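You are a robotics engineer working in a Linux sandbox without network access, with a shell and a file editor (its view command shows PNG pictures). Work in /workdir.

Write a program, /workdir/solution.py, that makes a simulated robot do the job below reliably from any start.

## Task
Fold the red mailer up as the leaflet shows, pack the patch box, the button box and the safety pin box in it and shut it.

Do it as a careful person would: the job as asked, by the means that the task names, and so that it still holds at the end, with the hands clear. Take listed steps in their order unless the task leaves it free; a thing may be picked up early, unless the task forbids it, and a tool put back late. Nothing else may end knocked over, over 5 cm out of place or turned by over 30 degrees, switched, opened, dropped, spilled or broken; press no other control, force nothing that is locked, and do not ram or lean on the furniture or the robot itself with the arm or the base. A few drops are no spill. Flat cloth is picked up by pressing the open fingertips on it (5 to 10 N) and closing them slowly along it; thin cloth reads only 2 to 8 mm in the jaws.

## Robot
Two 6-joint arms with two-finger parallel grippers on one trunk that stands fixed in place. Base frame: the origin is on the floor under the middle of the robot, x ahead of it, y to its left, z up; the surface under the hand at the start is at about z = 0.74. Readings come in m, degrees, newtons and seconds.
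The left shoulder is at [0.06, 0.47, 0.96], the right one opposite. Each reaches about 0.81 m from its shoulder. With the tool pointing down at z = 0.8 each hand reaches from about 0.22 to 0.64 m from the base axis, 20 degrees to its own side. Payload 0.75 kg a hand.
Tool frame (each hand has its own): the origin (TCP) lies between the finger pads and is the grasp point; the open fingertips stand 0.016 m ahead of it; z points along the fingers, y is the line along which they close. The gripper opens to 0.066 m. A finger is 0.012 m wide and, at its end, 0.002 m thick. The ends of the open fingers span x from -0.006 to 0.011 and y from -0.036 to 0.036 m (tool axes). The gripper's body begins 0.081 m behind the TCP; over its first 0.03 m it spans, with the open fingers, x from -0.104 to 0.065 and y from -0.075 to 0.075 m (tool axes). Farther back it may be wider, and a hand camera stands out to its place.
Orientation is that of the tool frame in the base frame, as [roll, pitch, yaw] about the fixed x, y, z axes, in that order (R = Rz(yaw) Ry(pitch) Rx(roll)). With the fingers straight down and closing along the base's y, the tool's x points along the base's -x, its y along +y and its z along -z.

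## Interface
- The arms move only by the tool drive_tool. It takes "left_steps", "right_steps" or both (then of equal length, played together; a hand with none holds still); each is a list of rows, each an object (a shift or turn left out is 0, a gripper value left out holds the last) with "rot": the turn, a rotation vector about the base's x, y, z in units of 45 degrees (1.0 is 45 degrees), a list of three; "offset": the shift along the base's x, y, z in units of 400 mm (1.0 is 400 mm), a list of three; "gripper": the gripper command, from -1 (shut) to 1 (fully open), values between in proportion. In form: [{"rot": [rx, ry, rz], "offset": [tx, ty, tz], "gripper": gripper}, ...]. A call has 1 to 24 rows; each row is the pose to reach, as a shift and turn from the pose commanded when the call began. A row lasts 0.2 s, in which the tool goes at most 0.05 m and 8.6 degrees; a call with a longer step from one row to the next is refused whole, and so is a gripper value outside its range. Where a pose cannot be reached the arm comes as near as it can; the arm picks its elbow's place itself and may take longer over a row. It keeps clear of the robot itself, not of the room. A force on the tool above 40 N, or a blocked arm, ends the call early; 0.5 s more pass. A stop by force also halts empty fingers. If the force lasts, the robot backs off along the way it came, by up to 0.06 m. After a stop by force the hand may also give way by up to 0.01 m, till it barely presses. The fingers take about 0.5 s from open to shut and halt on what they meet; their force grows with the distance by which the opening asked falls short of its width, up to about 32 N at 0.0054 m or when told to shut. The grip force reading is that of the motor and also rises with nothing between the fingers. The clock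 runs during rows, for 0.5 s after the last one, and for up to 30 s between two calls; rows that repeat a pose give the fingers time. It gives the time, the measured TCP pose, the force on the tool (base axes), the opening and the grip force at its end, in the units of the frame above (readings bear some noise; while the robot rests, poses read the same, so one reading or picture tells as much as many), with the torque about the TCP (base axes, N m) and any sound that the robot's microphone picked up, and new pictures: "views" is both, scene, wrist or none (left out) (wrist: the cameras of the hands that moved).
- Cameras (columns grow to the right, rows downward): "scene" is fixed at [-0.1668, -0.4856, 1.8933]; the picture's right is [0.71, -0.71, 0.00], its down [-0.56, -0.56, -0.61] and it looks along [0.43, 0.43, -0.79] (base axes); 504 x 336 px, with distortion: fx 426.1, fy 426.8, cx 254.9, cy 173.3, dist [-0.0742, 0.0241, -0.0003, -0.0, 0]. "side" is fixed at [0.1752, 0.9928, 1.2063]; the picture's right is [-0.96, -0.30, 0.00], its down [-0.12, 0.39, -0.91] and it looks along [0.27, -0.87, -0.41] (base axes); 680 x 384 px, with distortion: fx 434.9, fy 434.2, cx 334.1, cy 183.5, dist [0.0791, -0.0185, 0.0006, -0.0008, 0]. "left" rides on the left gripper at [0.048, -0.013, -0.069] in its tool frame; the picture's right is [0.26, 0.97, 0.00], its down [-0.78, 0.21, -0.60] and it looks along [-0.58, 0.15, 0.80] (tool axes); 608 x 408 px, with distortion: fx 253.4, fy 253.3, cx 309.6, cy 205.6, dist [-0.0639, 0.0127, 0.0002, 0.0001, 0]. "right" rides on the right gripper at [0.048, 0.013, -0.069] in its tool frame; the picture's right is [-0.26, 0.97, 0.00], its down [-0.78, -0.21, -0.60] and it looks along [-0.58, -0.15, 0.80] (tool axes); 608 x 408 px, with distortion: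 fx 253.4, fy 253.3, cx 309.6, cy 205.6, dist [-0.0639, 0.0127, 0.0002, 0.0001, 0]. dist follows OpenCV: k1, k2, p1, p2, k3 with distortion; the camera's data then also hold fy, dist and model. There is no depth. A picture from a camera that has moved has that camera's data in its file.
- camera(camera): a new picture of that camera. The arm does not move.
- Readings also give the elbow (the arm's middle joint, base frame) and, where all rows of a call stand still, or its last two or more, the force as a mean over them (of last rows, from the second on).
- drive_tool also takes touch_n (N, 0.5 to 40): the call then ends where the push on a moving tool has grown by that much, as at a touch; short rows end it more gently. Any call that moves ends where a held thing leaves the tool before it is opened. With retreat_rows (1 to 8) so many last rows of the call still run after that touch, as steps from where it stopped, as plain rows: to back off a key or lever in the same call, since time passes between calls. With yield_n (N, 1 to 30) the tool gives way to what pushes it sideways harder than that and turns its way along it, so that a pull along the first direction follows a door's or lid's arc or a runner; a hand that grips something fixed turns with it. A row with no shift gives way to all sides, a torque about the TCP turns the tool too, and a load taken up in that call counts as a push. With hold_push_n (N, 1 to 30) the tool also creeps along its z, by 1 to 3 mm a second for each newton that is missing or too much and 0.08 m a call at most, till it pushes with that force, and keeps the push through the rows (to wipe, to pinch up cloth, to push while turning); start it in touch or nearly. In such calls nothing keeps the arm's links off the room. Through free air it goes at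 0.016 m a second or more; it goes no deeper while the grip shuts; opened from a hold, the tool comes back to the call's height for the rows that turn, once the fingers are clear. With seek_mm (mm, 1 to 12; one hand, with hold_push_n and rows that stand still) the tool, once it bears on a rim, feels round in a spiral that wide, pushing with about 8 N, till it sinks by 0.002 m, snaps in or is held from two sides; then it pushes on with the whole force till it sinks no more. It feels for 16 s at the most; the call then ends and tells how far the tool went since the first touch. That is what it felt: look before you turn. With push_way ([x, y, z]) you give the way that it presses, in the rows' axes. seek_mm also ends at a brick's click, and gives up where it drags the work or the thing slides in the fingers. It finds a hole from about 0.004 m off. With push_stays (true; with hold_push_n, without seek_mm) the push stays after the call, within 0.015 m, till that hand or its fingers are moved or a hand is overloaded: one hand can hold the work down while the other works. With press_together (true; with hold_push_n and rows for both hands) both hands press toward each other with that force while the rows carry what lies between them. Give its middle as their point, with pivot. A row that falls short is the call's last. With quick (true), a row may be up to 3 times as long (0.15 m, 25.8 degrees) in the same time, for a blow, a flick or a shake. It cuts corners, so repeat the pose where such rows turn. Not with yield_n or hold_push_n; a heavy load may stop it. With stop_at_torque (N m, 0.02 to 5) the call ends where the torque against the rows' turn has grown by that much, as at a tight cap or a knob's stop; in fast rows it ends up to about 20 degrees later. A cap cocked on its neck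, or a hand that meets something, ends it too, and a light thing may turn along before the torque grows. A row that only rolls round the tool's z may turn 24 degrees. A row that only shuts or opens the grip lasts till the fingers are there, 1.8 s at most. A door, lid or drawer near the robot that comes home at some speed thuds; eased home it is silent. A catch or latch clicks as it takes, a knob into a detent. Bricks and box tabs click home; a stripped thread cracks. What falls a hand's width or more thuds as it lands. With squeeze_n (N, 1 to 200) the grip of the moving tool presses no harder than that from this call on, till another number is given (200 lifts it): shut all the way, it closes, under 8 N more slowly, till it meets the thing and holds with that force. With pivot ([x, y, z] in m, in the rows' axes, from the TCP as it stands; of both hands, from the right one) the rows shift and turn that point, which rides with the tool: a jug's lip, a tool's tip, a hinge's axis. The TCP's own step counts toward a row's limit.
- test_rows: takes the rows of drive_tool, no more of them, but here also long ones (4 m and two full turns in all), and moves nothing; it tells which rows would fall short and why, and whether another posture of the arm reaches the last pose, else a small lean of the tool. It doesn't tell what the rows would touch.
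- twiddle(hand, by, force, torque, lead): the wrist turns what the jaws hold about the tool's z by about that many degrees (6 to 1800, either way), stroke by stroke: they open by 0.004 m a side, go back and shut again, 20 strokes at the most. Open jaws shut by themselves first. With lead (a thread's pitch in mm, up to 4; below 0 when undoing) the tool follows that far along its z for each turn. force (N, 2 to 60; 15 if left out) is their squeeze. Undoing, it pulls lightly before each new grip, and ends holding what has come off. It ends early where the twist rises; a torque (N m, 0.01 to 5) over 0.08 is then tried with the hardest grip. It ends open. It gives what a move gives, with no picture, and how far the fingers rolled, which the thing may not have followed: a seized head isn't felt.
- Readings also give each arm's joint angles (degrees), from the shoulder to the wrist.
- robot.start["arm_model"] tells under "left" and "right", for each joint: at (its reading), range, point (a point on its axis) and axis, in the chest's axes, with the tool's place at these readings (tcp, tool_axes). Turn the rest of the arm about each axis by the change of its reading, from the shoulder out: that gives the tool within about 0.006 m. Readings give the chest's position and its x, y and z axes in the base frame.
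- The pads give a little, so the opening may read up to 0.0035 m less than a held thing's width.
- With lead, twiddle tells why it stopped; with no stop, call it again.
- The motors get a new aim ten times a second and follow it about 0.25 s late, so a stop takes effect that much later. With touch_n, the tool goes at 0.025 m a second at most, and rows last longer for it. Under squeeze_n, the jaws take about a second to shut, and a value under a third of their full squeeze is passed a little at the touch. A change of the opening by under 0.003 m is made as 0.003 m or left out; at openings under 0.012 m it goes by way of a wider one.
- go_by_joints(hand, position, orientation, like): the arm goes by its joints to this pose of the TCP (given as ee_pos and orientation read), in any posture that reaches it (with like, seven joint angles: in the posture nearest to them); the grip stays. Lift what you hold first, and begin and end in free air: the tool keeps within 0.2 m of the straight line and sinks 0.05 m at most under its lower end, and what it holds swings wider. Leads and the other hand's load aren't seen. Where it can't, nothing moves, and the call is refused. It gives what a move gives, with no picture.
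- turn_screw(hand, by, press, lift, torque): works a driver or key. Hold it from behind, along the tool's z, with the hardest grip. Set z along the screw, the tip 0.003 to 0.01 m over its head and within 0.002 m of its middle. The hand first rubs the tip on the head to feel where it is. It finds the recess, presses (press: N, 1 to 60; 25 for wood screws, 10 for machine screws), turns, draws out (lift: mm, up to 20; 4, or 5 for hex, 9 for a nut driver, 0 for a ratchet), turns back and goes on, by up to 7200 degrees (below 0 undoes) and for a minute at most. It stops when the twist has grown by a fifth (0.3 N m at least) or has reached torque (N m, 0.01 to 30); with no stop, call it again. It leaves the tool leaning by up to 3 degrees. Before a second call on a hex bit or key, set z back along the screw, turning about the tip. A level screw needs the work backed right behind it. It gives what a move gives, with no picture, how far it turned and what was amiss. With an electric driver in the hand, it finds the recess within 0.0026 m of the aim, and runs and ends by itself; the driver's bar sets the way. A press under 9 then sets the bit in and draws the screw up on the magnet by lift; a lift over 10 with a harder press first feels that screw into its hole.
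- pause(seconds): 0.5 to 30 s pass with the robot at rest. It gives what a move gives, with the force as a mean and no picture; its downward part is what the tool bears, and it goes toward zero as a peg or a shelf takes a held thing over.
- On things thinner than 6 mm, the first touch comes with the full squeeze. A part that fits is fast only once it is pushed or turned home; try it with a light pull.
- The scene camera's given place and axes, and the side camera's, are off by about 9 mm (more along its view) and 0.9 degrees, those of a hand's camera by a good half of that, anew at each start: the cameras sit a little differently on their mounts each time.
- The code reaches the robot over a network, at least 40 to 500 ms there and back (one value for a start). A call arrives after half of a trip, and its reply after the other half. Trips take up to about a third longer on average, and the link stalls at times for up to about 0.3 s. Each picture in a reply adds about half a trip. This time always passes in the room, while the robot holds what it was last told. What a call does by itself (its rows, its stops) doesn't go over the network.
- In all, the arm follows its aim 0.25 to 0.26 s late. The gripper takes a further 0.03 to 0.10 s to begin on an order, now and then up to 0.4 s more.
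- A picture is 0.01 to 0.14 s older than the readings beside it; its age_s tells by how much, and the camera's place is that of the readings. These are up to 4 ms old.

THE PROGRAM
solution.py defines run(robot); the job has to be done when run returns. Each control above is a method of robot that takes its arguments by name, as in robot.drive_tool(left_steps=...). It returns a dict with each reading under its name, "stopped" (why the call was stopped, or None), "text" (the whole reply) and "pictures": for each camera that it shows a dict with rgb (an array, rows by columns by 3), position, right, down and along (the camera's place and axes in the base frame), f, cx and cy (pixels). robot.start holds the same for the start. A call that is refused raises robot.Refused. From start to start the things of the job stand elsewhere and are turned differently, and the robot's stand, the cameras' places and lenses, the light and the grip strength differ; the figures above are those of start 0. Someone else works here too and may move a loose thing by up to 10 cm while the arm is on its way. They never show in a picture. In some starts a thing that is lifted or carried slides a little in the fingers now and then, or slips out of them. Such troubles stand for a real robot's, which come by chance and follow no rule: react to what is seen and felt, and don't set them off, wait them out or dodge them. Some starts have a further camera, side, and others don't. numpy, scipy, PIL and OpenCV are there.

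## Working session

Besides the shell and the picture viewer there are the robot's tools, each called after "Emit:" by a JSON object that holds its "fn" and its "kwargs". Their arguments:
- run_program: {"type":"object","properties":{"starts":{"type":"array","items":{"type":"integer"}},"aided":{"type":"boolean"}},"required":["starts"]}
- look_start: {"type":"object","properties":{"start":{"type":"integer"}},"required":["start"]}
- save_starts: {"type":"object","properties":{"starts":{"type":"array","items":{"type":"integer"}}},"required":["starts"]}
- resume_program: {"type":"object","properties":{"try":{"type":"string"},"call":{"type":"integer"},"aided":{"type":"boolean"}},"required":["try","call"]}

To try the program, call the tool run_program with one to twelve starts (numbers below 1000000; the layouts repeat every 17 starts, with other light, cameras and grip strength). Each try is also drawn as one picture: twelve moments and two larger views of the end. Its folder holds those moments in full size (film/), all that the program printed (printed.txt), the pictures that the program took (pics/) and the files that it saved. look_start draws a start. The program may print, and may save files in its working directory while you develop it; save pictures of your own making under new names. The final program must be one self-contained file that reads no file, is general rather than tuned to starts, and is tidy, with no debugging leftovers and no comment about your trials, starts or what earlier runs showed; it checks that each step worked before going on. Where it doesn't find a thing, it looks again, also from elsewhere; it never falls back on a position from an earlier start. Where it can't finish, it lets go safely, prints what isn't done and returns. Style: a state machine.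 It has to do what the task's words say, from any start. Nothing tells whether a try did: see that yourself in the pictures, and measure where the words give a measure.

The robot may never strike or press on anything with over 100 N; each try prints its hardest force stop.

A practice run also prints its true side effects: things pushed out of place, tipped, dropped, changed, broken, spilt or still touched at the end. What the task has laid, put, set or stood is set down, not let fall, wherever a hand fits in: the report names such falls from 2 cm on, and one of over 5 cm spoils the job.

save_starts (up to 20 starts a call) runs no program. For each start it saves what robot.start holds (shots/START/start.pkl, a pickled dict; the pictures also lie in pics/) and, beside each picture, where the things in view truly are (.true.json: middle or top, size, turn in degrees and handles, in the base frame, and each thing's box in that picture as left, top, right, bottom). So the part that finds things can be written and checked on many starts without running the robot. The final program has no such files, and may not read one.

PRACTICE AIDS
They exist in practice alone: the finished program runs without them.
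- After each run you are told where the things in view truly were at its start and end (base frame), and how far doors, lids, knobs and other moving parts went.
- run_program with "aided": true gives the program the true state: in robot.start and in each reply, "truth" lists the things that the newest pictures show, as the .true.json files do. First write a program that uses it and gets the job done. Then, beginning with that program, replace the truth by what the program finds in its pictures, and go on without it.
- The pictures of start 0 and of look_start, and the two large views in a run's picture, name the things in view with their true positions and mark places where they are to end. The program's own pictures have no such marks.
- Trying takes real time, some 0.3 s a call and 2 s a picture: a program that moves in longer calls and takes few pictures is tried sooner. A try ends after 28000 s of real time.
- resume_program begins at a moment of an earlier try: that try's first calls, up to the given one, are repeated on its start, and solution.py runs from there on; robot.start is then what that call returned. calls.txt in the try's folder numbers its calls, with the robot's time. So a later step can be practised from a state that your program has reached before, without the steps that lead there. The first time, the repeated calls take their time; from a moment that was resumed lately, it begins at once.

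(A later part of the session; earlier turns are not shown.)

```bash
cd /workdir; ls; wc -l src/*; cat mk.sh
```

```text
__pycache__
b.sh
body.py
body_keep.py
chk.py
core.py
dev.py
dev2.py
dry.py
dry.sh
dry1.py
dryf.py
ds.py
ed.py
exp_cal.py
exp_job.py
keep_front.py
kin.py
lab.py
lg.py
lib0.py
mk.sh
mock.py
old
pics
pin.py
probe.py
runs
sheet.py
shots
solution.py
src
start0
t1.py
t10.py
t11.py
t12.py
t2.py
t3.py
t4.py
t5.py
t6.py
t7.py
t8.py
t9.py
up.py
v
vis.py
  159 src/a_geometry.py
  210 src/b1_vision.py
  249 src/b2_models.py
  318 src/c_arm.py
  218 src/d_bench.py
  375 src/e_folds.py
  235 src/f_boxes.py
   79 src/g_job.py
 1843 total
#!/bin/bash
# mk.sh [run call [state]] : dev build (STOP env = state name at which to stop); mk.sh final : the real program
cd /workdir; for f in src/*.py; do cat $f; echo; echo; done | sed -e :a -e '/^\n*$/{$d;N;ba' -e '}' | cat -s | python3 -c "
import sys,re
s=sys.stdin.read(); s=re.sub(r'\n\n(def |class )',r'\n\n\n\1',s); s=re.sub(r'(\n +\S[^\n]*\n)\n([A-Z_]+[A-Z_, ]* = )',r'\1\n\n\2',s); sys.stdout.write(s)" > core.py
if [ "$1" = final ]; then cp core.py solution.py; else
R=None; [ -n "$1" ] && R="($1,$2)"
{ cat core.py; echo "RESUME=$R; START=${3:-None}; STOP='$STOP'"; cat dev2.py; [ -f extra.py ] && cat extra.py; } > solution.py; fi
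python3 -c "import solution"
```

```bash
cd /workdir; cat src/a_geometry* src/c_arm*
```

```text
"""Folds a roll-end mailer, packs three small boxes into it and shuts it.

Lengths are in metres and angles in degrees, except in the mailer's own frame, which is in
millimetres: X from the front wall toward the lid, Y to the left, Z up from the table.
"""
import collections
import copy
import itertools
import math
import re

import cv2
import numpy as np
from scipy.optimize import least_squares
from scipy.spatial.transform import Rotation

A = np.array
EX, EY, EZ = np.eye(3)
TABLE = 0.74
CARD = 0.003
CELL = 0.004
GRID = np.stack(np.meshgrid(np.arange(0.15, 0.9, CELL), np.arange(-0.6, 0.8, CELL), indexing='ij'), -1)
CELLS = np.dstack([GRID, np.full(GRID.shape[:2], TABLE)])


class Trouble(Exception):
    """A step did not work and cannot be put right."""


class Stopped(Exception):
    """A move of this arm ended early."""

    def __init__(self, arm, why):
        super().__init__(why)
        self.arm = arm


def unit(v):
    v = A(v, float)
    return v / np.linalg.norm(v)


def rotm(v):
    return cv2.Rodrigues(A(v, float))[0]


def rotv(R):
    return Rotation.from_matrix(R).as_rotvec()


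def rot(axis, deg):
    return rotm(unit(axis) * math.radians(deg))


def rz(deg):
    return rot(EZ, deg)


def cosd(a):
    return math.cos(math.radians(a))


def sind(a):
    return math.sin(math.radians(a))


def wrap(a, period=360):
    return (a + period / 2) % period - period / 2


def turn_between(R0, R1):
    return math.degrees(np.linalg.norm(rotv(R1 @ R0.T)))


def aim(azimuth, tilt, roll=0):
    """Axes of a hand whose fingers lean by tilt from straight down toward azimuth.

    With no roll the fingers lie side by side and the hand's camera is beneath them; a roll of 90
    puts one finger under the other and the camera on the left."""
    return rz(azimuth) @ rot(EY, -tilt) @ np.diag([-1.0, 1.0, -1.0]) @ rz(roll)


def arc(cx, cy, r, a0, a1):
    return [(cx + r * cosd(a), cy + r * sind(a)) for a in np.linspace(a0, a1, 5)]


def make_panels():
    """name: (parent, point on the crease, its axis, outline), all as the blank lies flat."""
    panels = {}

    def add(name, parent, pivot, axis, outline):
        poly = A(outline, float) / 1000
        if cv2.contourArea(poly.astype('float32'), True) < 0:
            poly = poly[::-1]
        panels[name] = (parent, A([*pivot, 1.5]) / 1000, A(axis, float), poly)

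    add('base', None, (0, 0), EZ, [(-59, -98.3), (59, -98.3), (59, 98.3), (-59, 98.3)])
    add('front', 'base', (-59, 0), EY,
        [(-59, -95), (-59, 95), (-132, 95)] + arc(-132, 0, 10, 90, -90) + [(-132, -95)])
    add('back', 'base', (59, 0), -EY, [(59, -95), (59, 95), (132.2, 95), (132.2, -95)])
    add('lid', 'back', (132.2, 0), -EY, [(132.2, -87.2), (132.2, 87.2), (247, 87.2), (247, -87.2)])
    add('tuck', 'lid', (247, 0), -EY,
        [(247, -82.3), (247, 82.3)] + arc(294.7, 64.3, 18, 90, 0) + arc(294.7, -64.3, 18, 0, -90))
    ear = [(62, 95), (130, 95), (127.5, 125), (114, 149.8), (62, 149.8)]
    wing = [(134, 87.2), (239.5, 87.2), (217, 151), (183, 151), (170, 142), (159.7, 133),
            (147.7, 119.4), (138.3, 104)]
    for side, s in (('l', 1), ('r', -1)):
        for name, parent, y, k, outline in (
                ('fe', 'front', 95, -1, ear), ('be', 'back', 95, 1, ear), ('w', 'lid', 87.2, 1, wing),
                ('o', 'base', 98.3, 1, [(-60.2, 98.3), (60.2, 98.3), (60.2, 171.3), (-60.2, 171.3)]),
                ('t', side + 'o', 171.3, 1, [(-57, 171.3), (57, 171.3), (57, 178.2), (-57, 178.2)]),
                ('i', side + 't', 178.2, 1, [(-56, 178.2), (56, 178.2), (53.2, 248.5), (-53.2, 248.5)])):
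            add(side + name, parent, (0, s * y), s * EX, [(k * u, s * v) for u, v in outline])
    return panels


PANELS = make_panels()


def panel_frames(angles):
    """name: (R, t), which take a panel from the flat blank to its place at these crease angles."""
    frames = {}
    for name, (parent, pivot, axis, _) in PANELS.items():
        if parent is None:
            frames[name] = (np.eye(3), np.zeros(3))
        else:
            R = rot(axis, angles.get(name, 0.0))
            Rp, tp = frames[parent]
            frames[name] = (Rp @ R, tp + Rp @ (pivot - R @ pivot))
    return frames


def on(panel, point, angles):
    """Where a point of the flat blank comes to lie when it goes with this panel."""
    R, t = panel_frames(angles)[panel]
    return R @ A(point, float) + t * 1000


class Place:
    """Where the mailer's base lies on the table."""

    def __init__(self, x, y, yaw):
        self.x, self.y, self.yaw = x, y, yaw
        self.R, self.t = rz(yaw), A([x, y, TABLE])

    def at(self, *mm):
        return self.t + self.R @ np.ravel(mm) / 1000

    def local(self, p):
        return (A(p) - self.t) @ self.R * 1000

    def toward(self, other, share, turn=None):
        return Place(*(self.t + (other.t - self.t) * share)[:2],
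                     self.yaw + wrap(other.yaw - self.yaw) * (share if turn is None else turn))

    def near(self, other, metres, degrees):
        return np.linalg.norm(self.t - other.t) < metres and abs(wrap(self.yaw - other.yaw)) < degrees


PLAY = A([0.19, 0.47, 0.42, 0.2, 0.21, 0.22])
PLAY_PER_LOAD = A([0, 0.09, 0, 0, 0, 0])
SAG_PER_LOAD = A([0, 0.205, 0.09, 0.68, 0.38, 0])
GIVE = A([0.44, 0.2, 0.2, 0.7, 0.42, 2.0])
TIP_IN_TOOL = A([0.0045, 0, 0.016])
UPPER_ARM, FOREARM, HAND = A([0.05955, 0, 0.3]), 0.3, 0.1997
OPEN = 0.066


def flipped(q):
    """The joint angles that give the same pose with the wrist bent the other way."""
    return wrap(q * [1, 1, 1, 1, -1, 1] + [0, 0, 0, 180, 0, 180])


class SceneCamera:
    """The fixed camera and the correction found for its place."""

    side, slack, blur = 'scene', (0.0012, 0.0006), (3e-4, 2e-4)
    doubts = A([0.01] * 3 + [0.015] * 3)

    def __init__(self, start):
        view = View(start['pictures']['scene'])
        self.given = self.t, self.R = view.t, view.R
        self.sights = []

    def adjust(self, v):
        self.t, self.R = self.given[0] + v[:3], rotm(v[3:]) @ self.given[1]

    def camera(self, q=None):
        return self.t, self.R


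class Arm:
    """One arm: its kinematics, the corrections found for them, its readings and its last command.

    The tip frame has the tool's axes and lies midway between the very ends of the fingers."""

    slack, blur = (0.0007, 0.003), (3e-4, 1e-3)
    doubts = A([0.7, 0.7, 0.8, 2.0, 2.0, 4.0] + [0.002] * 3 + [0.005] * 3 + [0.01] * 3)

    def __init__(self, side, start):
        self.side, self.s = side, 1 if side == 'left' else -1
        model = start['arm_model'][side]
        self.shoulder = A(model['point'][1]) + A(start['chest position']).round(3)
        self.limits = np.delete(A(model['range']), 2, 0)
        self.offsets, self.shift = np.zeros(6), np.zeros(3)
        self.read(start)
        view = View(start['pictures'][side])
        p, R = self.forward(self.q)
        self.lens_R, self.lens_t = R.T @ view.R, R.T @ (view.t - p)
        self.lens_given = self.lens_R, self.lens_t
        self.tip_R, self.tip_t = self.lens_R.T, self.lens_R.T @ (TIP_IN_TOOL - self.lens_t)
        self.grip, self.push = OPEN, np.zeros(3)
        self.command, self.aim, self.way, self.trim = (p, R), self.q.copy(), np.zeros(6), np.zeros(6)
        self.goal = self.tip()
        self.sights, self.finger_fits = [], []

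    def adjust(self, v):
        self.offsets, self.shift = v[:6], v[6:9]
        self.lens_t, self.lens_R = self.lens_given[1] + v[9:12], rotm(v[12:]) @ self.lens_given[0]

    def chain(self, q):
        R1 = rz(-self.s * q[0])
        R2 = R1 @ rot(EY, q[1])
        R3 = R2 @ rot(EY, q[2])
        R4 = R3 @ rz(-self.s * q[3])
        R = R4 @ rot(EY, q[4]) @ rz(-self.s * q[5])
        elbow = self.shoulder + R2 @ UPPER_ARM
        wrist = elbow + R3[:, 2] * FOREARM
        axes = A([-self.s * EZ, R1[:, 1], R1[:, 1], -self.s * R3[:, 2], R4[:, 1], -self.s * R[:, 2]])
        return A([self.shoulder, self.shoulder, elbow, wrist, wrist, wrist]), axes, wrist + R[:, 2] * HAND, R

    def forward(self, q):
        return self.chain(q)[2:]

    def jacobian(self, q):
        points, axes, p, _ = self.chain(q)
        return np.vstack([np.cross(axes, p - points).T, axes.T]) * math.radians(1)

    def inverse(self, p, R, like=None):
        """Joint angles for a pose of the tool: with the wrist bent down, or nearest to the angles `like`."""
        w = p - R[:, 2] * HAND - self.shoulder
        a, b, d = np.linalg.norm(UPPER_ARM), FOREARM, np.linalg.norm(w)
        if d > a + b:
            return None
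        azimuth = math.degrees(math.atan2(w[1], w[0]))
        upper = math.degrees(math.acos(w[2] / d) - math.acos((a * a + d * d - b * b) / (2 * a * d)))
        bend = 180 - math.degrees(math.acos((a * a + b * b - d * d) / (2 * a * b)))
        kink = math.degrees(math.atan2(UPPER_ARM[0], UPPER_ARM[2]))
        M = (rz(azimuth) @ rot(EY, upper + bend)).T @ R
        wrist = np.degrees([math.atan2(M[1, 2], M[0, 2]), math.acos(np.clip(M[2, 2], -1, 1)),
                            math.atan2(M[2, 1], -M[2, 0])])
        q = A([-self.s * azimuth, upper - kink, bend + kink,
               -self.s * wrist[0], wrist[1], -self.s * wrist[2]])
        if like is None:
            return q
        ways = [like + wrap(v - like) for v in (q, flipped(q))]
        return min(ways, key=lambda v: abs(v - like).sum())

    def read(self, reply):
        """Takes in a reply; the joint angles are sharpened by the finer reading of the tool's pose."""
        q = np.delete(A(reply[self.side + '_joint angles'], float), 2)
        seen = Rotation.from_euler('xyz', reply[self.side + '_orientation'], degrees=True).as_matrix()
        p, R = self.forward(q)
        weight = np.repeat([1 / 1e-4, 1 / 7e-4], 3)
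        J = self.jacobian(q) * weight[:, None]
        miss = np.append(A(reply[self.side + '_ee_pos']) - p, rotv(seen @ R.T)) * weight
        self.q = q + np.linalg.solve(J.T @ J + np.eye(6) / 0.04 ** 2, J.T @ miss)
        self.width = reply[self.side + '_width']
        self.force = A(reply[self.side + '_contact_force'])

    def camera(self, q=None):
        p, R = self.forward((self.q if q is None else q) + self.offsets)
        return p + self.shift + R @ self.lens_t, R @ self.lens_R

    def tip(self, q=None):
        p, R = self.camera(q)
        return p + R @ self.tip_t, R @ self.tip_R

    def solve(self, p, R, like=None):
        """The joint readings at which the tip frame truly has this pose, or None."""
        tool = R @ self.tip_R.T @ self.lens_R.T
        q = self.inverse(p - R @ self.tip_R.T @ self.tip_t - tool @ self.lens_t - self.shift, tool, like)
        if q is None:
            return None
        q = q - self.offsets
        return q if np.all(q > self.limits[:, 0] + 2) and np.all(q < self.limits[:, 1] - 1.5) else None

    def loads(self, q):
        """The torques that the arm's own weight puts on its joints."""
        points, axes, p, R = self.chain(q)
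        shoulder, elbow, wrist = points[1:4]
        masses = ((0.8, shoulder + (elbow - shoulder) * 0.7), (0.32, elbow + (wrist - elbow) * 0.35),
                  (0.42, elbow + (wrist - elbow) * 0.85), (0.115, wrist + R[:, 2] * 0.045),
                  (0.6, p + R @ A([-0.02, 0, -0.1])))
        return A([sum(axes[j] @ np.cross(c - points[j], -9.81 * m * EZ) for m, c in masses[max(j - 1, 0):])
                  for j in range(6)])

    def give(self, q, push):
        """How far the soft joints must be commanded beyond q for the fingertips to push with this force."""
        points, axes, p, R = self.chain(q)
        return GIVE * (np.cross(axes, p + R @ TIP_IN_TOOL - points) @ push)

    def lead(self, q):
        """The tool pose to command so that the joints, which sag and trail by their friction, come to q."""
        change = q - self.aim
        moves = abs(change) > 0.04
        self.trim = np.where(moves & (change * self.way < 0), 0, self.trim)
        self.way = np.where(moves, np.sign(change), self.way)
        self.aim = np.where(moves, q, self.aim)
        load = self.loads(q)
        return self.forward(q + (PLAY + PLAY_PER_LOAD * abs(load)) * self.way - SAG_PER_LOAD * load + self.trim)

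    def correct(self):
        """Has the next command take out what the joints of a hand in free air are still short of."""
        q = self.solve(*self.goal, self.aim)
        miss = q - self.q
        off = abs(miss) > 0.07
        self.trim = np.where(off, np.where(miss * self.way > 0, self.trim + miss, 0), self.trim)
        self.way, self.aim = np.where(off, np.sign(miss), self.way), q

    def reaches(self, poses):
        """Whether the hand can go through these poses in turn, away from its limits, the stand and the leaflet."""
        q = None
        for p, R, *_ in poses:
            q = self.solve(p, R, q)
            if q is None or q[1] > 64 or q[2] < 28 or abs(q[4]) < 12 or abs(q[5]) > 166:
                return False
            x, _, z = (p + HAND_POINTS @ R.T).T
            if np.any((x < 0.2) & (z < 0.845)) or np.any(x > 0.61 + 0.3 * (z - TABLE)):
                return False
        return True

    def find_fingers(self, view):
        """Finds where the fingertips lie before the hand's camera."""
        fit = fit_pose(view, self.tip_R, self.tip_t, lambda eye: finger_edges(self.width), finger_on_light,
                       (40, 25, 12, 6, 3), (0.005, 0.01))
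        if fit and fit['hits'] > 55:
            self.finger_fits.append(np.append(fit['t'], rotv(fit['R'] @ self.lens_given[0])))
            usual = np.median(self.finger_fits, 0)
            self.tip_R, self.tip_t = rotm(usual[3:]) @ self.lens_given[0].T, usual[:3]
            self.goal = self.tip(self.aim)


def calibrate(eyes, places):
    """Fits joint offsets, camera mounts and the blank's places to all sights of the flat blank.

    Gives the places and by how much the sights still disagree."""
    cuts = np.cumsum([len(eye.doubts) for eye in eyes])

    def apply(x):
        *own, rest = np.split(x, cuts)
        for eye, v in zip(eyes, own):
            eye.adjust(v * eye.doubts)
        return [Place(p.x + v[0] / 100, p.y + v[1] / 100, p.yaw + v[2]) for p, v in zip(places, rest.reshape(-1, 3))]

    def misses(x):
        moved, out = apply(x), [x[:cuts[-1]], x[cuts[-1]:] / 10]
        for eye in eyes:
            for q, index, fit, root in eye.sights:
                t, R = eye.camera(q)
                dR = R.T @ moved[index].R @ fit['R'].T
                out.append(root @ np.append(R.T @ (moved[index].t - t) - dR @ fit['t'], rotv(dR)))
        return np.concatenate(out)

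    best = least_squares(misses, np.zeros(cuts[-1] + 3 * len(places)), loss='soft_l1', f_scale=2, max_nfev=12)
    return apply(best.x), math.sqrt(np.mean(best.fun[len(best.x):] ** 2))


def sight(eye, q, view, place, index):
    """Notes how this camera sees the flat blank, for the calibration."""
    fit = fit_blank(view, place)
    if fit:
        spread = np.linalg.inv(fit['info']) * 0.8 ** 2 + np.diag(np.repeat(eye.blur, 3) ** 2)
        eye.sights.append((q, index, fit, np.linalg.cholesky(np.linalg.inv(spread)).T))
    return fit


def hand_points(gap):
    """Points on the fingers and the body of a hand, in its tip frame."""
    points = [(x, s * (gap * 500 + y), -d) for d in range(0, 98, 6) for s in (1, -1)
              for x in np.linspace(-4.9 - 0.357 * d, 4.9 + 0.205 * d, 5) for y in (0.097 * d, 2.3 + 0.415 * d)]
    for low, high in (((-32, -77, -127), (32, 77, -97)), ((-104, -22, -150), (-30, 22, -97)),
                      ((32, -28, -115), (65, 28, -85))):
        points += itertools.product(*(np.linspace(a, b, (b - a) // 9 + 2) for a, b in zip(low, high)))
    return A(points) / 1000


HAND_POINTS = hand_points(OPEN)


class Rig:
    """Both arms, moved along paths of their true fingertips."""

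    def __init__(self, robot):
        self.robot = robot
        self.left, self.right = Arm('left', robot.start), Arm('right', robot.start)
        self.arms = (self.left, self.right)
        self.clicks = 0

    def take(self, reply):
        for arm in self.arms:
            arm.read(reply)
        self.clicks += sum(line.count('click') for line in reply['text'].split('\n') if 'heard' in line)
        return reply

    def wait(self, seconds):
        self.take(self.robot.pause(seconds=seconds))

    def look(self, *eyes):
        self.wait(0.5)
        views = [View(self.robot.camera(camera=eye.side)['pictures'][eye.side]) for eye in eyes]
        for eye, view in zip(eyes, views):
            (view.t, view.R), view.slack = eye.camera(), eye.slack
        return views

    def move(self, arm, *path, step=0.025, turn=6.0, carrying=False, **options):
        """Goes through waypoints (point, axes, opening, push); None keeps a value, and no push is none."""
        rows, last = [], (*arm.goal, arm.grip, arm.push)
        for leg, point in enumerate(path, 1):
            p0, R0, grip0, push0 = last
            p, R, grip, push = last = [old if new is None else new for new, old in zip((*point, np.zeros(3)), last)]
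            count = math.ceil(max(1, np.linalg.norm(p - p0) / step, turn_between(R0, R) / turn,
                                  np.linalg.norm(push - push0) / 6) - 1e-3)
            shares = np.arange(1, count + 1) / count
            if leg == len(path):
                shares = np.append(shares[:-1], 1 - A([0.45, 0.15, 0]) / count)
            for s in shares:
                pose = p0 + (p - p0) * s, rotm(rotv(R @ R0.T) * s) @ R0
                q = arm.solve(*pose, rows[-1][1] if rows else arm.aim)
                if q is None:
                    raise Stopped(arm, f'the {arm.side} hand cannot reach {pose[0].round(3)}')
                rows.append((pose, q, grip0 + (grip - grip0) * s, push0 + (push - push0) * s))
        first, size = 0, math.ceil(len(rows) / math.ceil(len(rows) / 24))
        while first < len(rows):
            (p0, R0), steps = arm.command, []
            for arm.goal, q, arm.grip, arm.push in rows[first:first + size]:
                arm.command = p, R = self.within_row(arm.command, arm.lead(q + arm.give(q, arm.push)))
                steps.append(dict(offset=((p - p0) / 0.4).tolist(), rot=(rotv(R @ R0.T) / math.radians(45)).tolist(),
                                  gripper=float(np.clip(2 * arm.grip / OPEN - 1, -1, 1))))
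            reply = self.take(self.robot.drive_tool(**{arm.side + '_steps': steps}, **options))
            if not reply['stopped'] and 'short by' not in reply['text']:
                first += size
                continue
            row = re.search(r'row (\d+).*held thing', reply['stopped'] or '')
            self.jump(arm, arm.tip(), arm.q)
            if carrying or not row:
                raise Stopped(arm, reply['stopped'] or f'the {arm.side} hand fell short')
            first = min(first + int(row.group(1)), len(rows) - 1)

    @staticmethod
    def within_row(old, new):
        share = min(1, 0.049 / (np.linalg.norm(new[0] - old[0]) + 1e-9),
                    8.5 / (turn_between(old[1], new[1]) + 1e-9))
        return old[0] + (new[0] - old[0]) * share, rotm(rotv(new[1] @ old[1].T) * share) @ old[1]

    def jump(self, arm, pose, like=None):
        """Goes by the joints through free air; afterwards the commanded pose is known exactly."""
        q = arm.solve(*pose[:2], like)
        if q is None:
            raise Trouble(f'the {arm.side} hand cannot reach {pose[0].round(3)}')
        arm.aim, arm.trim = arm.q.copy(), np.zeros(6)
        arm.command = tool, axes = arm.lead(q)
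        self.take(self.robot.go_by_joints(
            hand=arm.side, position=tool.tolist(), like=np.insert(q, 2, 0).tolist(),
            orientation=Rotation.from_matrix(axes).as_euler('xyz', degrees=True).tolist()))
        arm.goal, arm.push = tuple(pose[:2]), np.zeros(3)

    def settle(self, arm):
        """Takes out what is left of the error of a hand that hangs in free air."""
        for _ in range(3):
            p, R = arm.tip()
            if np.linalg.norm(p - arm.goal[0]) < 0.001 and turn_between(R, arm.goal[1]) < 1.2:
                return
            arm.correct()
            self.move(arm, (None, None, None))
```

```bash
cd /workdir; cat src/d_bench* src/g_job*; cat old/right_front.py
```

```text
MIDDLE = Place(0.38, 0.01, 0)
TRAY = dict(front=88, back=88, lid=-13, lfe=90, lbe=90, rfe=90, rbe=90, lo=90, lt=90, li=90, ro=90, rt=90, ri=90)
SIGHTS = ((0, 10, 0, 0.3), (-35, 20, -40, 0.24), (35, 20, 40, 0.24), (0, 35, 0, 0.2), (-60, 5, 30, 0.3),
          (60, 5, -30, 0.3), (-20, 25, 70, 0.22), (20, 25, -70, 0.22))


def carried(panel, angles, point, R, *rest):
    """A pose that is given on the flat blank, taken along with this panel."""
    return (on(panel, point, angles), panel_frames(angles)[panel][0] @ R, *rest)


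def lower_at(point, R, grip):
    """The pose that puts the lower of the two fingertips at this point."""
    return point + R[:, 1] * np.sign(R[2, 1]) * grip / 2, R, grip


def behind(mm, point, R, *rest):
    """The same pose, drawn back along the fingers."""
    return (point - R[:, 2] * mm, R, *rest)


def pressing(point, R, grip, force):
    """The two poses in which a hand meets something from above and then bears down on it."""
    return [(point, R, grip), (point, R, grip, -EZ * force)]


def on_flat_wall(s, angles):
    """A hold on an inner side wall of the flat blank. A hold is the way to its place and the moves made there."""
    R = aim(30, 40)
    return [((-10, s * 205, z), R, 66) for z in (70, 15)], pressing((-10, s * 205, 6.2), R, 66, 20)


def on_base(s, angles):
    """A hold on the base, astride a pair of ears."""
    R = aim(0, 0, 180)
    way = [((x, s * y, z), R, 66) for x, y, z in ((-60, 150, 160), (-15, 85, 130), (-15, 85, 12))]
    return way, pressing((-15, s * 85, 3), R, 66, 18)


def on_ears(s, angles):
    """A hold on top of a pair of ears, whose closing fingers draw the front and the back wall upright."""
    def spot(ear, k):
        top = [(k * np.interp(y, (95, 125, 150), (130, 127.5, 114)), s * y, 1.5) for y in range(110, 146)]
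        return ear, min(top, key=lambda p: abs(k * on(ear, p, angles)[0] - 35))

    side = 'l' if s > 0 else 'r'
    spots = spot(side + 'fe', -1), spot(side + 'be', 1)

    def at(share, force=0, off=(0, 0, 0)):
        walls = {wall: angles[wall] + share * (92 - angles[wall]) for wall in ('front', 'back')}
        front, back = (on(ear, p, angles | walls) for ear, p in spots)
        R = rotm(np.cross(EX, unit(back - front))) @ aim(-90 * s, 62)
        return (front + back) / 2 - R @ [6.1, 0, -6] + off, R, min(np.linalg.norm(back - front) - 8, 66), -EZ * force

    closing = [at(share, 9) for share in (0, 0, 0, *np.linspace(0, 1, 9))]
    return [at(0, 0, (0, s * 50, 30)), at(0, 0, (0, 0, 10))], [at(0), *closing, at(1, 15)]


def round_wall(s, angles):
    """A hold that pinches a finished side wall from above."""
    R = aim(0, 0, 180)
    way = [((x, s * y, z), R, 40) for x, y, z in ((-60, 150, 160), (-25, 95, 130), (-25, 95, 50))]
    return way, [((-25, s * 95, 50), R, 0)] * 2 + pressing((-25, s * 95, 50), R, 0, 12)


def on_wall(s, angles):
    """A hold on top of a finished side wall, from outside."""
    R = aim(-90 * s, 62)
    return [((-10, s * y, z), R, 66) for y, z in ((144, 105), (94, 88))], pressing((-10, s * 94, 80.3), R, 66, 12)


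class Bench:
    """What is known of the table and the things on it, with the moves and looks that all steps share.

    A pose in the mailer's frame is (point, axes, opening in mm, push in N)."""

    def __init__(self, robot):
        self.rig = Rig(robot)
        self.left, self.right = self.rig.arms
        self.scene = SceneCamera(robot.start)
        self.cartons = make_cartons()
        self.place, self.places = None, []
        self.angles = dict.fromkeys(Mailer.names[1:], 0.0)
        self.free = np.zeros(GRID.shape[:2], bool)
        self.holds = {}

    def world(self, point, R, grip=0, push=(0, 0, 0)):
        return self.place.at(point), self.place.R @ R, grip / 1000, self.place.R @ A(push, float)

    def go(self, arm, *path, **options):
        self.rig.move(arm, *(self.world(*pose) for pose in path), **options)

    def jump(self, arm, pose, flip=False):
        p, R, *_ = self.world(*pose)
        self.rig.jump(arm, (p, R), flipped(arm.inverse(p - R @ TIP_IN_TOOL, R)) if flip else None)

    def other(self, arm):
        return self.left if arm is self.right else self.right

    def rest(self, arm):
        """Takes the hand up and out of the way."""
        self.rig.jump(arm, (A([0.3, arm.s * 0.4, 1.0]), aim(0, 0)))

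    def stand_by(self, arm):
        """Takes the hand to where its camera looks into the mailer from the side."""
        self.jump(arm, ((-30, arm.s * 215, 185), aim(-90 * arm.s, 30)))

    def hold(self, arm, grasp):
        """Has this hand hold the mailer in the given way, and takes the other hand off it."""
        if self.holds.get(arm.side, (None,))[0] is not grasp:
            self.let_go(arm)
            if grasp is on_ears:
                self.survey(arm)
            way, contact = ([self.world(*pose) for pose in part] for part in grasp(arm.s, self.angles))
            self.rig.jump(arm, way[0])
            self.rig.move(arm, *way)
            self.rig.settle(arm)
            self.holds[arm.side] = grasp, [contact[-1][:3], *way[::-1]]
            self.rig.move(arm, *contact, step=0.005)
        self.let_go(self.other(arm))

    def let_go(self, arm):
        if arm.side in self.holds:
            self.rig.move(arm, *self.holds.pop(arm.side)[1])
            self.stand_by(arm) if self.place.near(MIDDLE, 0.08, 20) else self.rest(arm)

    def back_off(self, arm):
        """Frees a hand from whatever it was doing."""
        self.holds.pop(arm.side, None)
        p, R = arm.tip()
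        grip = min(arm.width + 0.014, OPEN)
        self.rig.move(arm, (p, R, grip), (p - R[:, 2] * 0.09, R, grip), step=0.012, squeeze_n=200)
        self.rig.move(arm, (arm.goal[0] + EZ * max(0, 0.9 - arm.goal[0][2]), R, grip))

    def gaze(self, arm, target, swing, tilt, roll, height):
        """A pose within reach from which the hand's camera sees the target, or the table short of it."""
        toward = unit((target - arm.shoulder) * [1, 1, 0])
        R = aim(math.degrees(math.atan2(toward[1], toward[0])) + swing, tilt, roll)
        ray = R @ [-0.22, 0, 0.975]
        p = target + ray * height / ray[2] - R @ [0.044, 0, -0.085]
        for short in np.arange(0, 0.4, 0.02):
            pose = p - toward * short, R
            if 0.25 < pose[0][0] < 0.54 and arm.reaches([pose]):
                return pose
        return None

    def spot_blank(self):
        """Searches the table for the flat blank, first with the fixed camera and then with the hands'."""
        for eyes in ([self.scene], [self.scene, *self.rig.arms]):
            views = self.rig.look(*eyes)
            self.place = find_blank(views)
            if self.place and fit_blank(views[0], self.place):
                return views[0]
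        return None

    def take_sights(self, counts):
        """Looks at the flat blank from many sides, which calibrates arms and cameras and maps the free table."""
        for arm in self.rig.arms:
            self.rest(arm)
        first = self.spot_blank()
        if first is None:
            return False
        eyes, index, looks = (self.scene, *self.rig.arms), len(self.places), [(self.scene, None, first)]
        for arm, count in zip(self.rig.arms, counts):
            for way in SIGHTS[:count]:
                pose = self.gaze(arm, self.place.at(20, arm.s * 50, 0), *way)
                if pose:
                    self.rig.jump(arm, pose)
                    view, = self.rig.look(arm)
                    looks.append((arm, arm.q, view))
                    arm.find_fingers(view)
            self.rest(arm)
        looks.append((self.scene, None, *self.rig.look(self.scene)))
        places = self.places + [self.place]
        for _ in range(2):
            for eye in eyes:
                eye.sights = [s for s in eye.sights if s[1] < index]
            for eye, q, view in looks:
                view.t, view.R = eye.camera(q)
                sight(eye, q, view, places[index], index)
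            places, miss = calibrate(eyes, places)
        for arm in self.rig.arms:
            arm.goal = arm.tip(arm.aim)
        if miss > 3 or len(self.left.sights) < 4:
            return False
        self.place, self.places = places[index], places
        for eye, q, view in looks:
            view.t, view.R = eye.camera(q)
            self.free |= bare_table(view)
        self.free |= under_mailer(self.place.local(CELLS) / 1000, margin=0.008)
        return True

    def survey(self, *arms, **guesses):
        """Measures the mailer's place and creases; guesses: sets of angles to try for creases that were moved."""
        loose = {k: 1.0 if abs(a) < 4 else 3.0 for k, a in self.angles.items()} | dict.fromkeys(guesses, 10.0)
        starts = [self.angles | dict(zip(guesses, v)) for v in zip(*guesses.values())] or [self.angles]
        views = self.rig.look(self.scene, *arms)
        best = max((fit_mailer(views, self.place, angles, loose) for angles in starts), key=lambda fit: fit['hits'])
        if best['hits'] < 0.3 * best['sought'] or best['vague'] > 0.002:
            best = self.search(views, best, loose)
        self.place = best['place']
        for crease in {'front', 'back', 'lid', 'lfe', 'lbe', 'rfe', 'rbe', *guesses}:
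            self.angles[crease] = best['angles'][crease]
        return best

    def search(self, views, best, loose):
        """Looks for a mailer that is not where it was left."""
        for dx, dy in itertools.product(np.arange(-0.09, 0.1, 0.03), repeat=2):
            fit = fit_mailer(views, Place(self.place.x + dx, self.place.y + dy, self.place.yaw), best['angles'],
                             loose, 0.025)
            best = fit if fit['hits'] > 1.2 * best['hits'] else best
        if best['hits'] < 40:
            raise Trouble('the mailer cannot be made out')
        return best

    def pinches(self, arm, low, high):
        """Whether the opening of the hand lies between these millimetres."""
        return low < arm.width * 1000 < high
class Job(Folds, Boxes):
    """The state machine. A state is a step with the state to go to if it fails; if it works, the next one follows."""

    def __init__(self, robot):
        super().__init__(robot)
        self.station, self.parked, self.carried = None, set(), None

    def states(self):
        L, R = self.left, self.right
        patch, button, pins = self.cartons
        table = [('find the blank', self.take_sights, [(8, 6)], None),
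                 ('find the boxes', self.find_boxes, [], None)]
        table += [(f'set the {box.name} aside', self.park, [box], None) for box in (button, patch, pins)]
        table += [('slide the blank', self.bring_to_station, [], None),
                  ('measure the blank', self.take_sights, [(4, 8)], None),
                  ('lift the wing', self.lift_wing, [], None),
                  ('fold the back wall', self.fold_back_wall, [], None),
                  ('lift the front edge', self.lift_front_edge, [], None),
                  ('fold the front wall', self.fold_front_wall, [], None),
                  ('shift the tray', self.shift_tray, [], None)]
        table += [(f'fold the {arm.side} {wall} ear', self.fold_ear, [arm, wall], None)
                  for arm in (L, R) for wall in ('front', 'back')]
        table += [('lean the lid back', self.lean_lid_back, [R], None)]
        for arm in (R, L):
            table += [(f'lift the {arm.side} edge', self.lift_side_edge, [arm], None),
                      (f'raise the {arm.side} wall', self.raise_side_wall, [arm], f'lift the {arm.side} edge'),
                      (f'roll the {arm.side} wall', self.roll_side_wall, [arm], None),
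                      (f'lock the {arm.side} wall', self.lock_side_wall, [arm], None)]
        for box in (patch, button, pins):
            table += [(f'pack the {box.name}', self.pack, [box], None),
                      (f'stow the {box.name}', self.stow, [box], None)]
        table += [('fold the tuck flap', self.fold_tuck, [R], None),
                  ('fold the right wing', self.fold_wing, [R], None),
                  ('fold the left wing', self.fold_wing, [L], None),
                  ('shut the lid', self.shut_lid, [L], None)]
        return table

    def bring_to_station(self):
        for _ in range(4):
            self.drag(self.station)
            if self.place.near(self.station, 0.008, 2.5):
                return True
        return False

    def attempt(self, name, step, arguments):
        try:
            return step(*arguments)
        except Stopped as stop:
            print(f'Stopped while trying to {name}: {stop}')
            self.carried = None
            self.back_off(stop.arm)
            return False

    def work(self, index=0):
        table = self.states()
        names, failures = [state[0] for state in table], collections.Counter()
        try:
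            while index < len(table):
                name, step, arguments, fallback = table[index]
                if self.attempt(name, step, arguments):
                    index += 1
                    continue
                failures[name] += 1
                if failures[name] == 4:
                    raise Trouble(f'could not {name}')
                index = names.index(fallback or name)
        except (Trouble, Stopped) as trouble:
            print(f'Gave up: {trouble}. Not done: {", ".join(names[index:])}.')
        self.finish()

    def finish(self):
        for arm in self.rig.arms:
            self.let_go(arm)
        for arm in self.rig.arms:
            self.rest(arm)


def run(robot):
    Job(robot).work()
    def right_front_wall(self, arm):
        """Nudges the front wall upright, where folding its ears has tipped it outward."""
        self.hold(self.other(arm), on_base)

        def at(x):
            return A([x, arm.s * 89, 48]), aim(-90 * arm.s, 56)

        self.jump(arm, behind(60, *at(-95)))
        self.go(arm, behind(60, *at(-95)), at(-95))
        self.go(arm, at(-62), at(-80), step=0.007)
        self.go(arm, behind(60, *at(-80)))
        self.stand_by(arm)
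        self.survey(arm, front=(87, 77))
        return self.angles['front'] > 81
```

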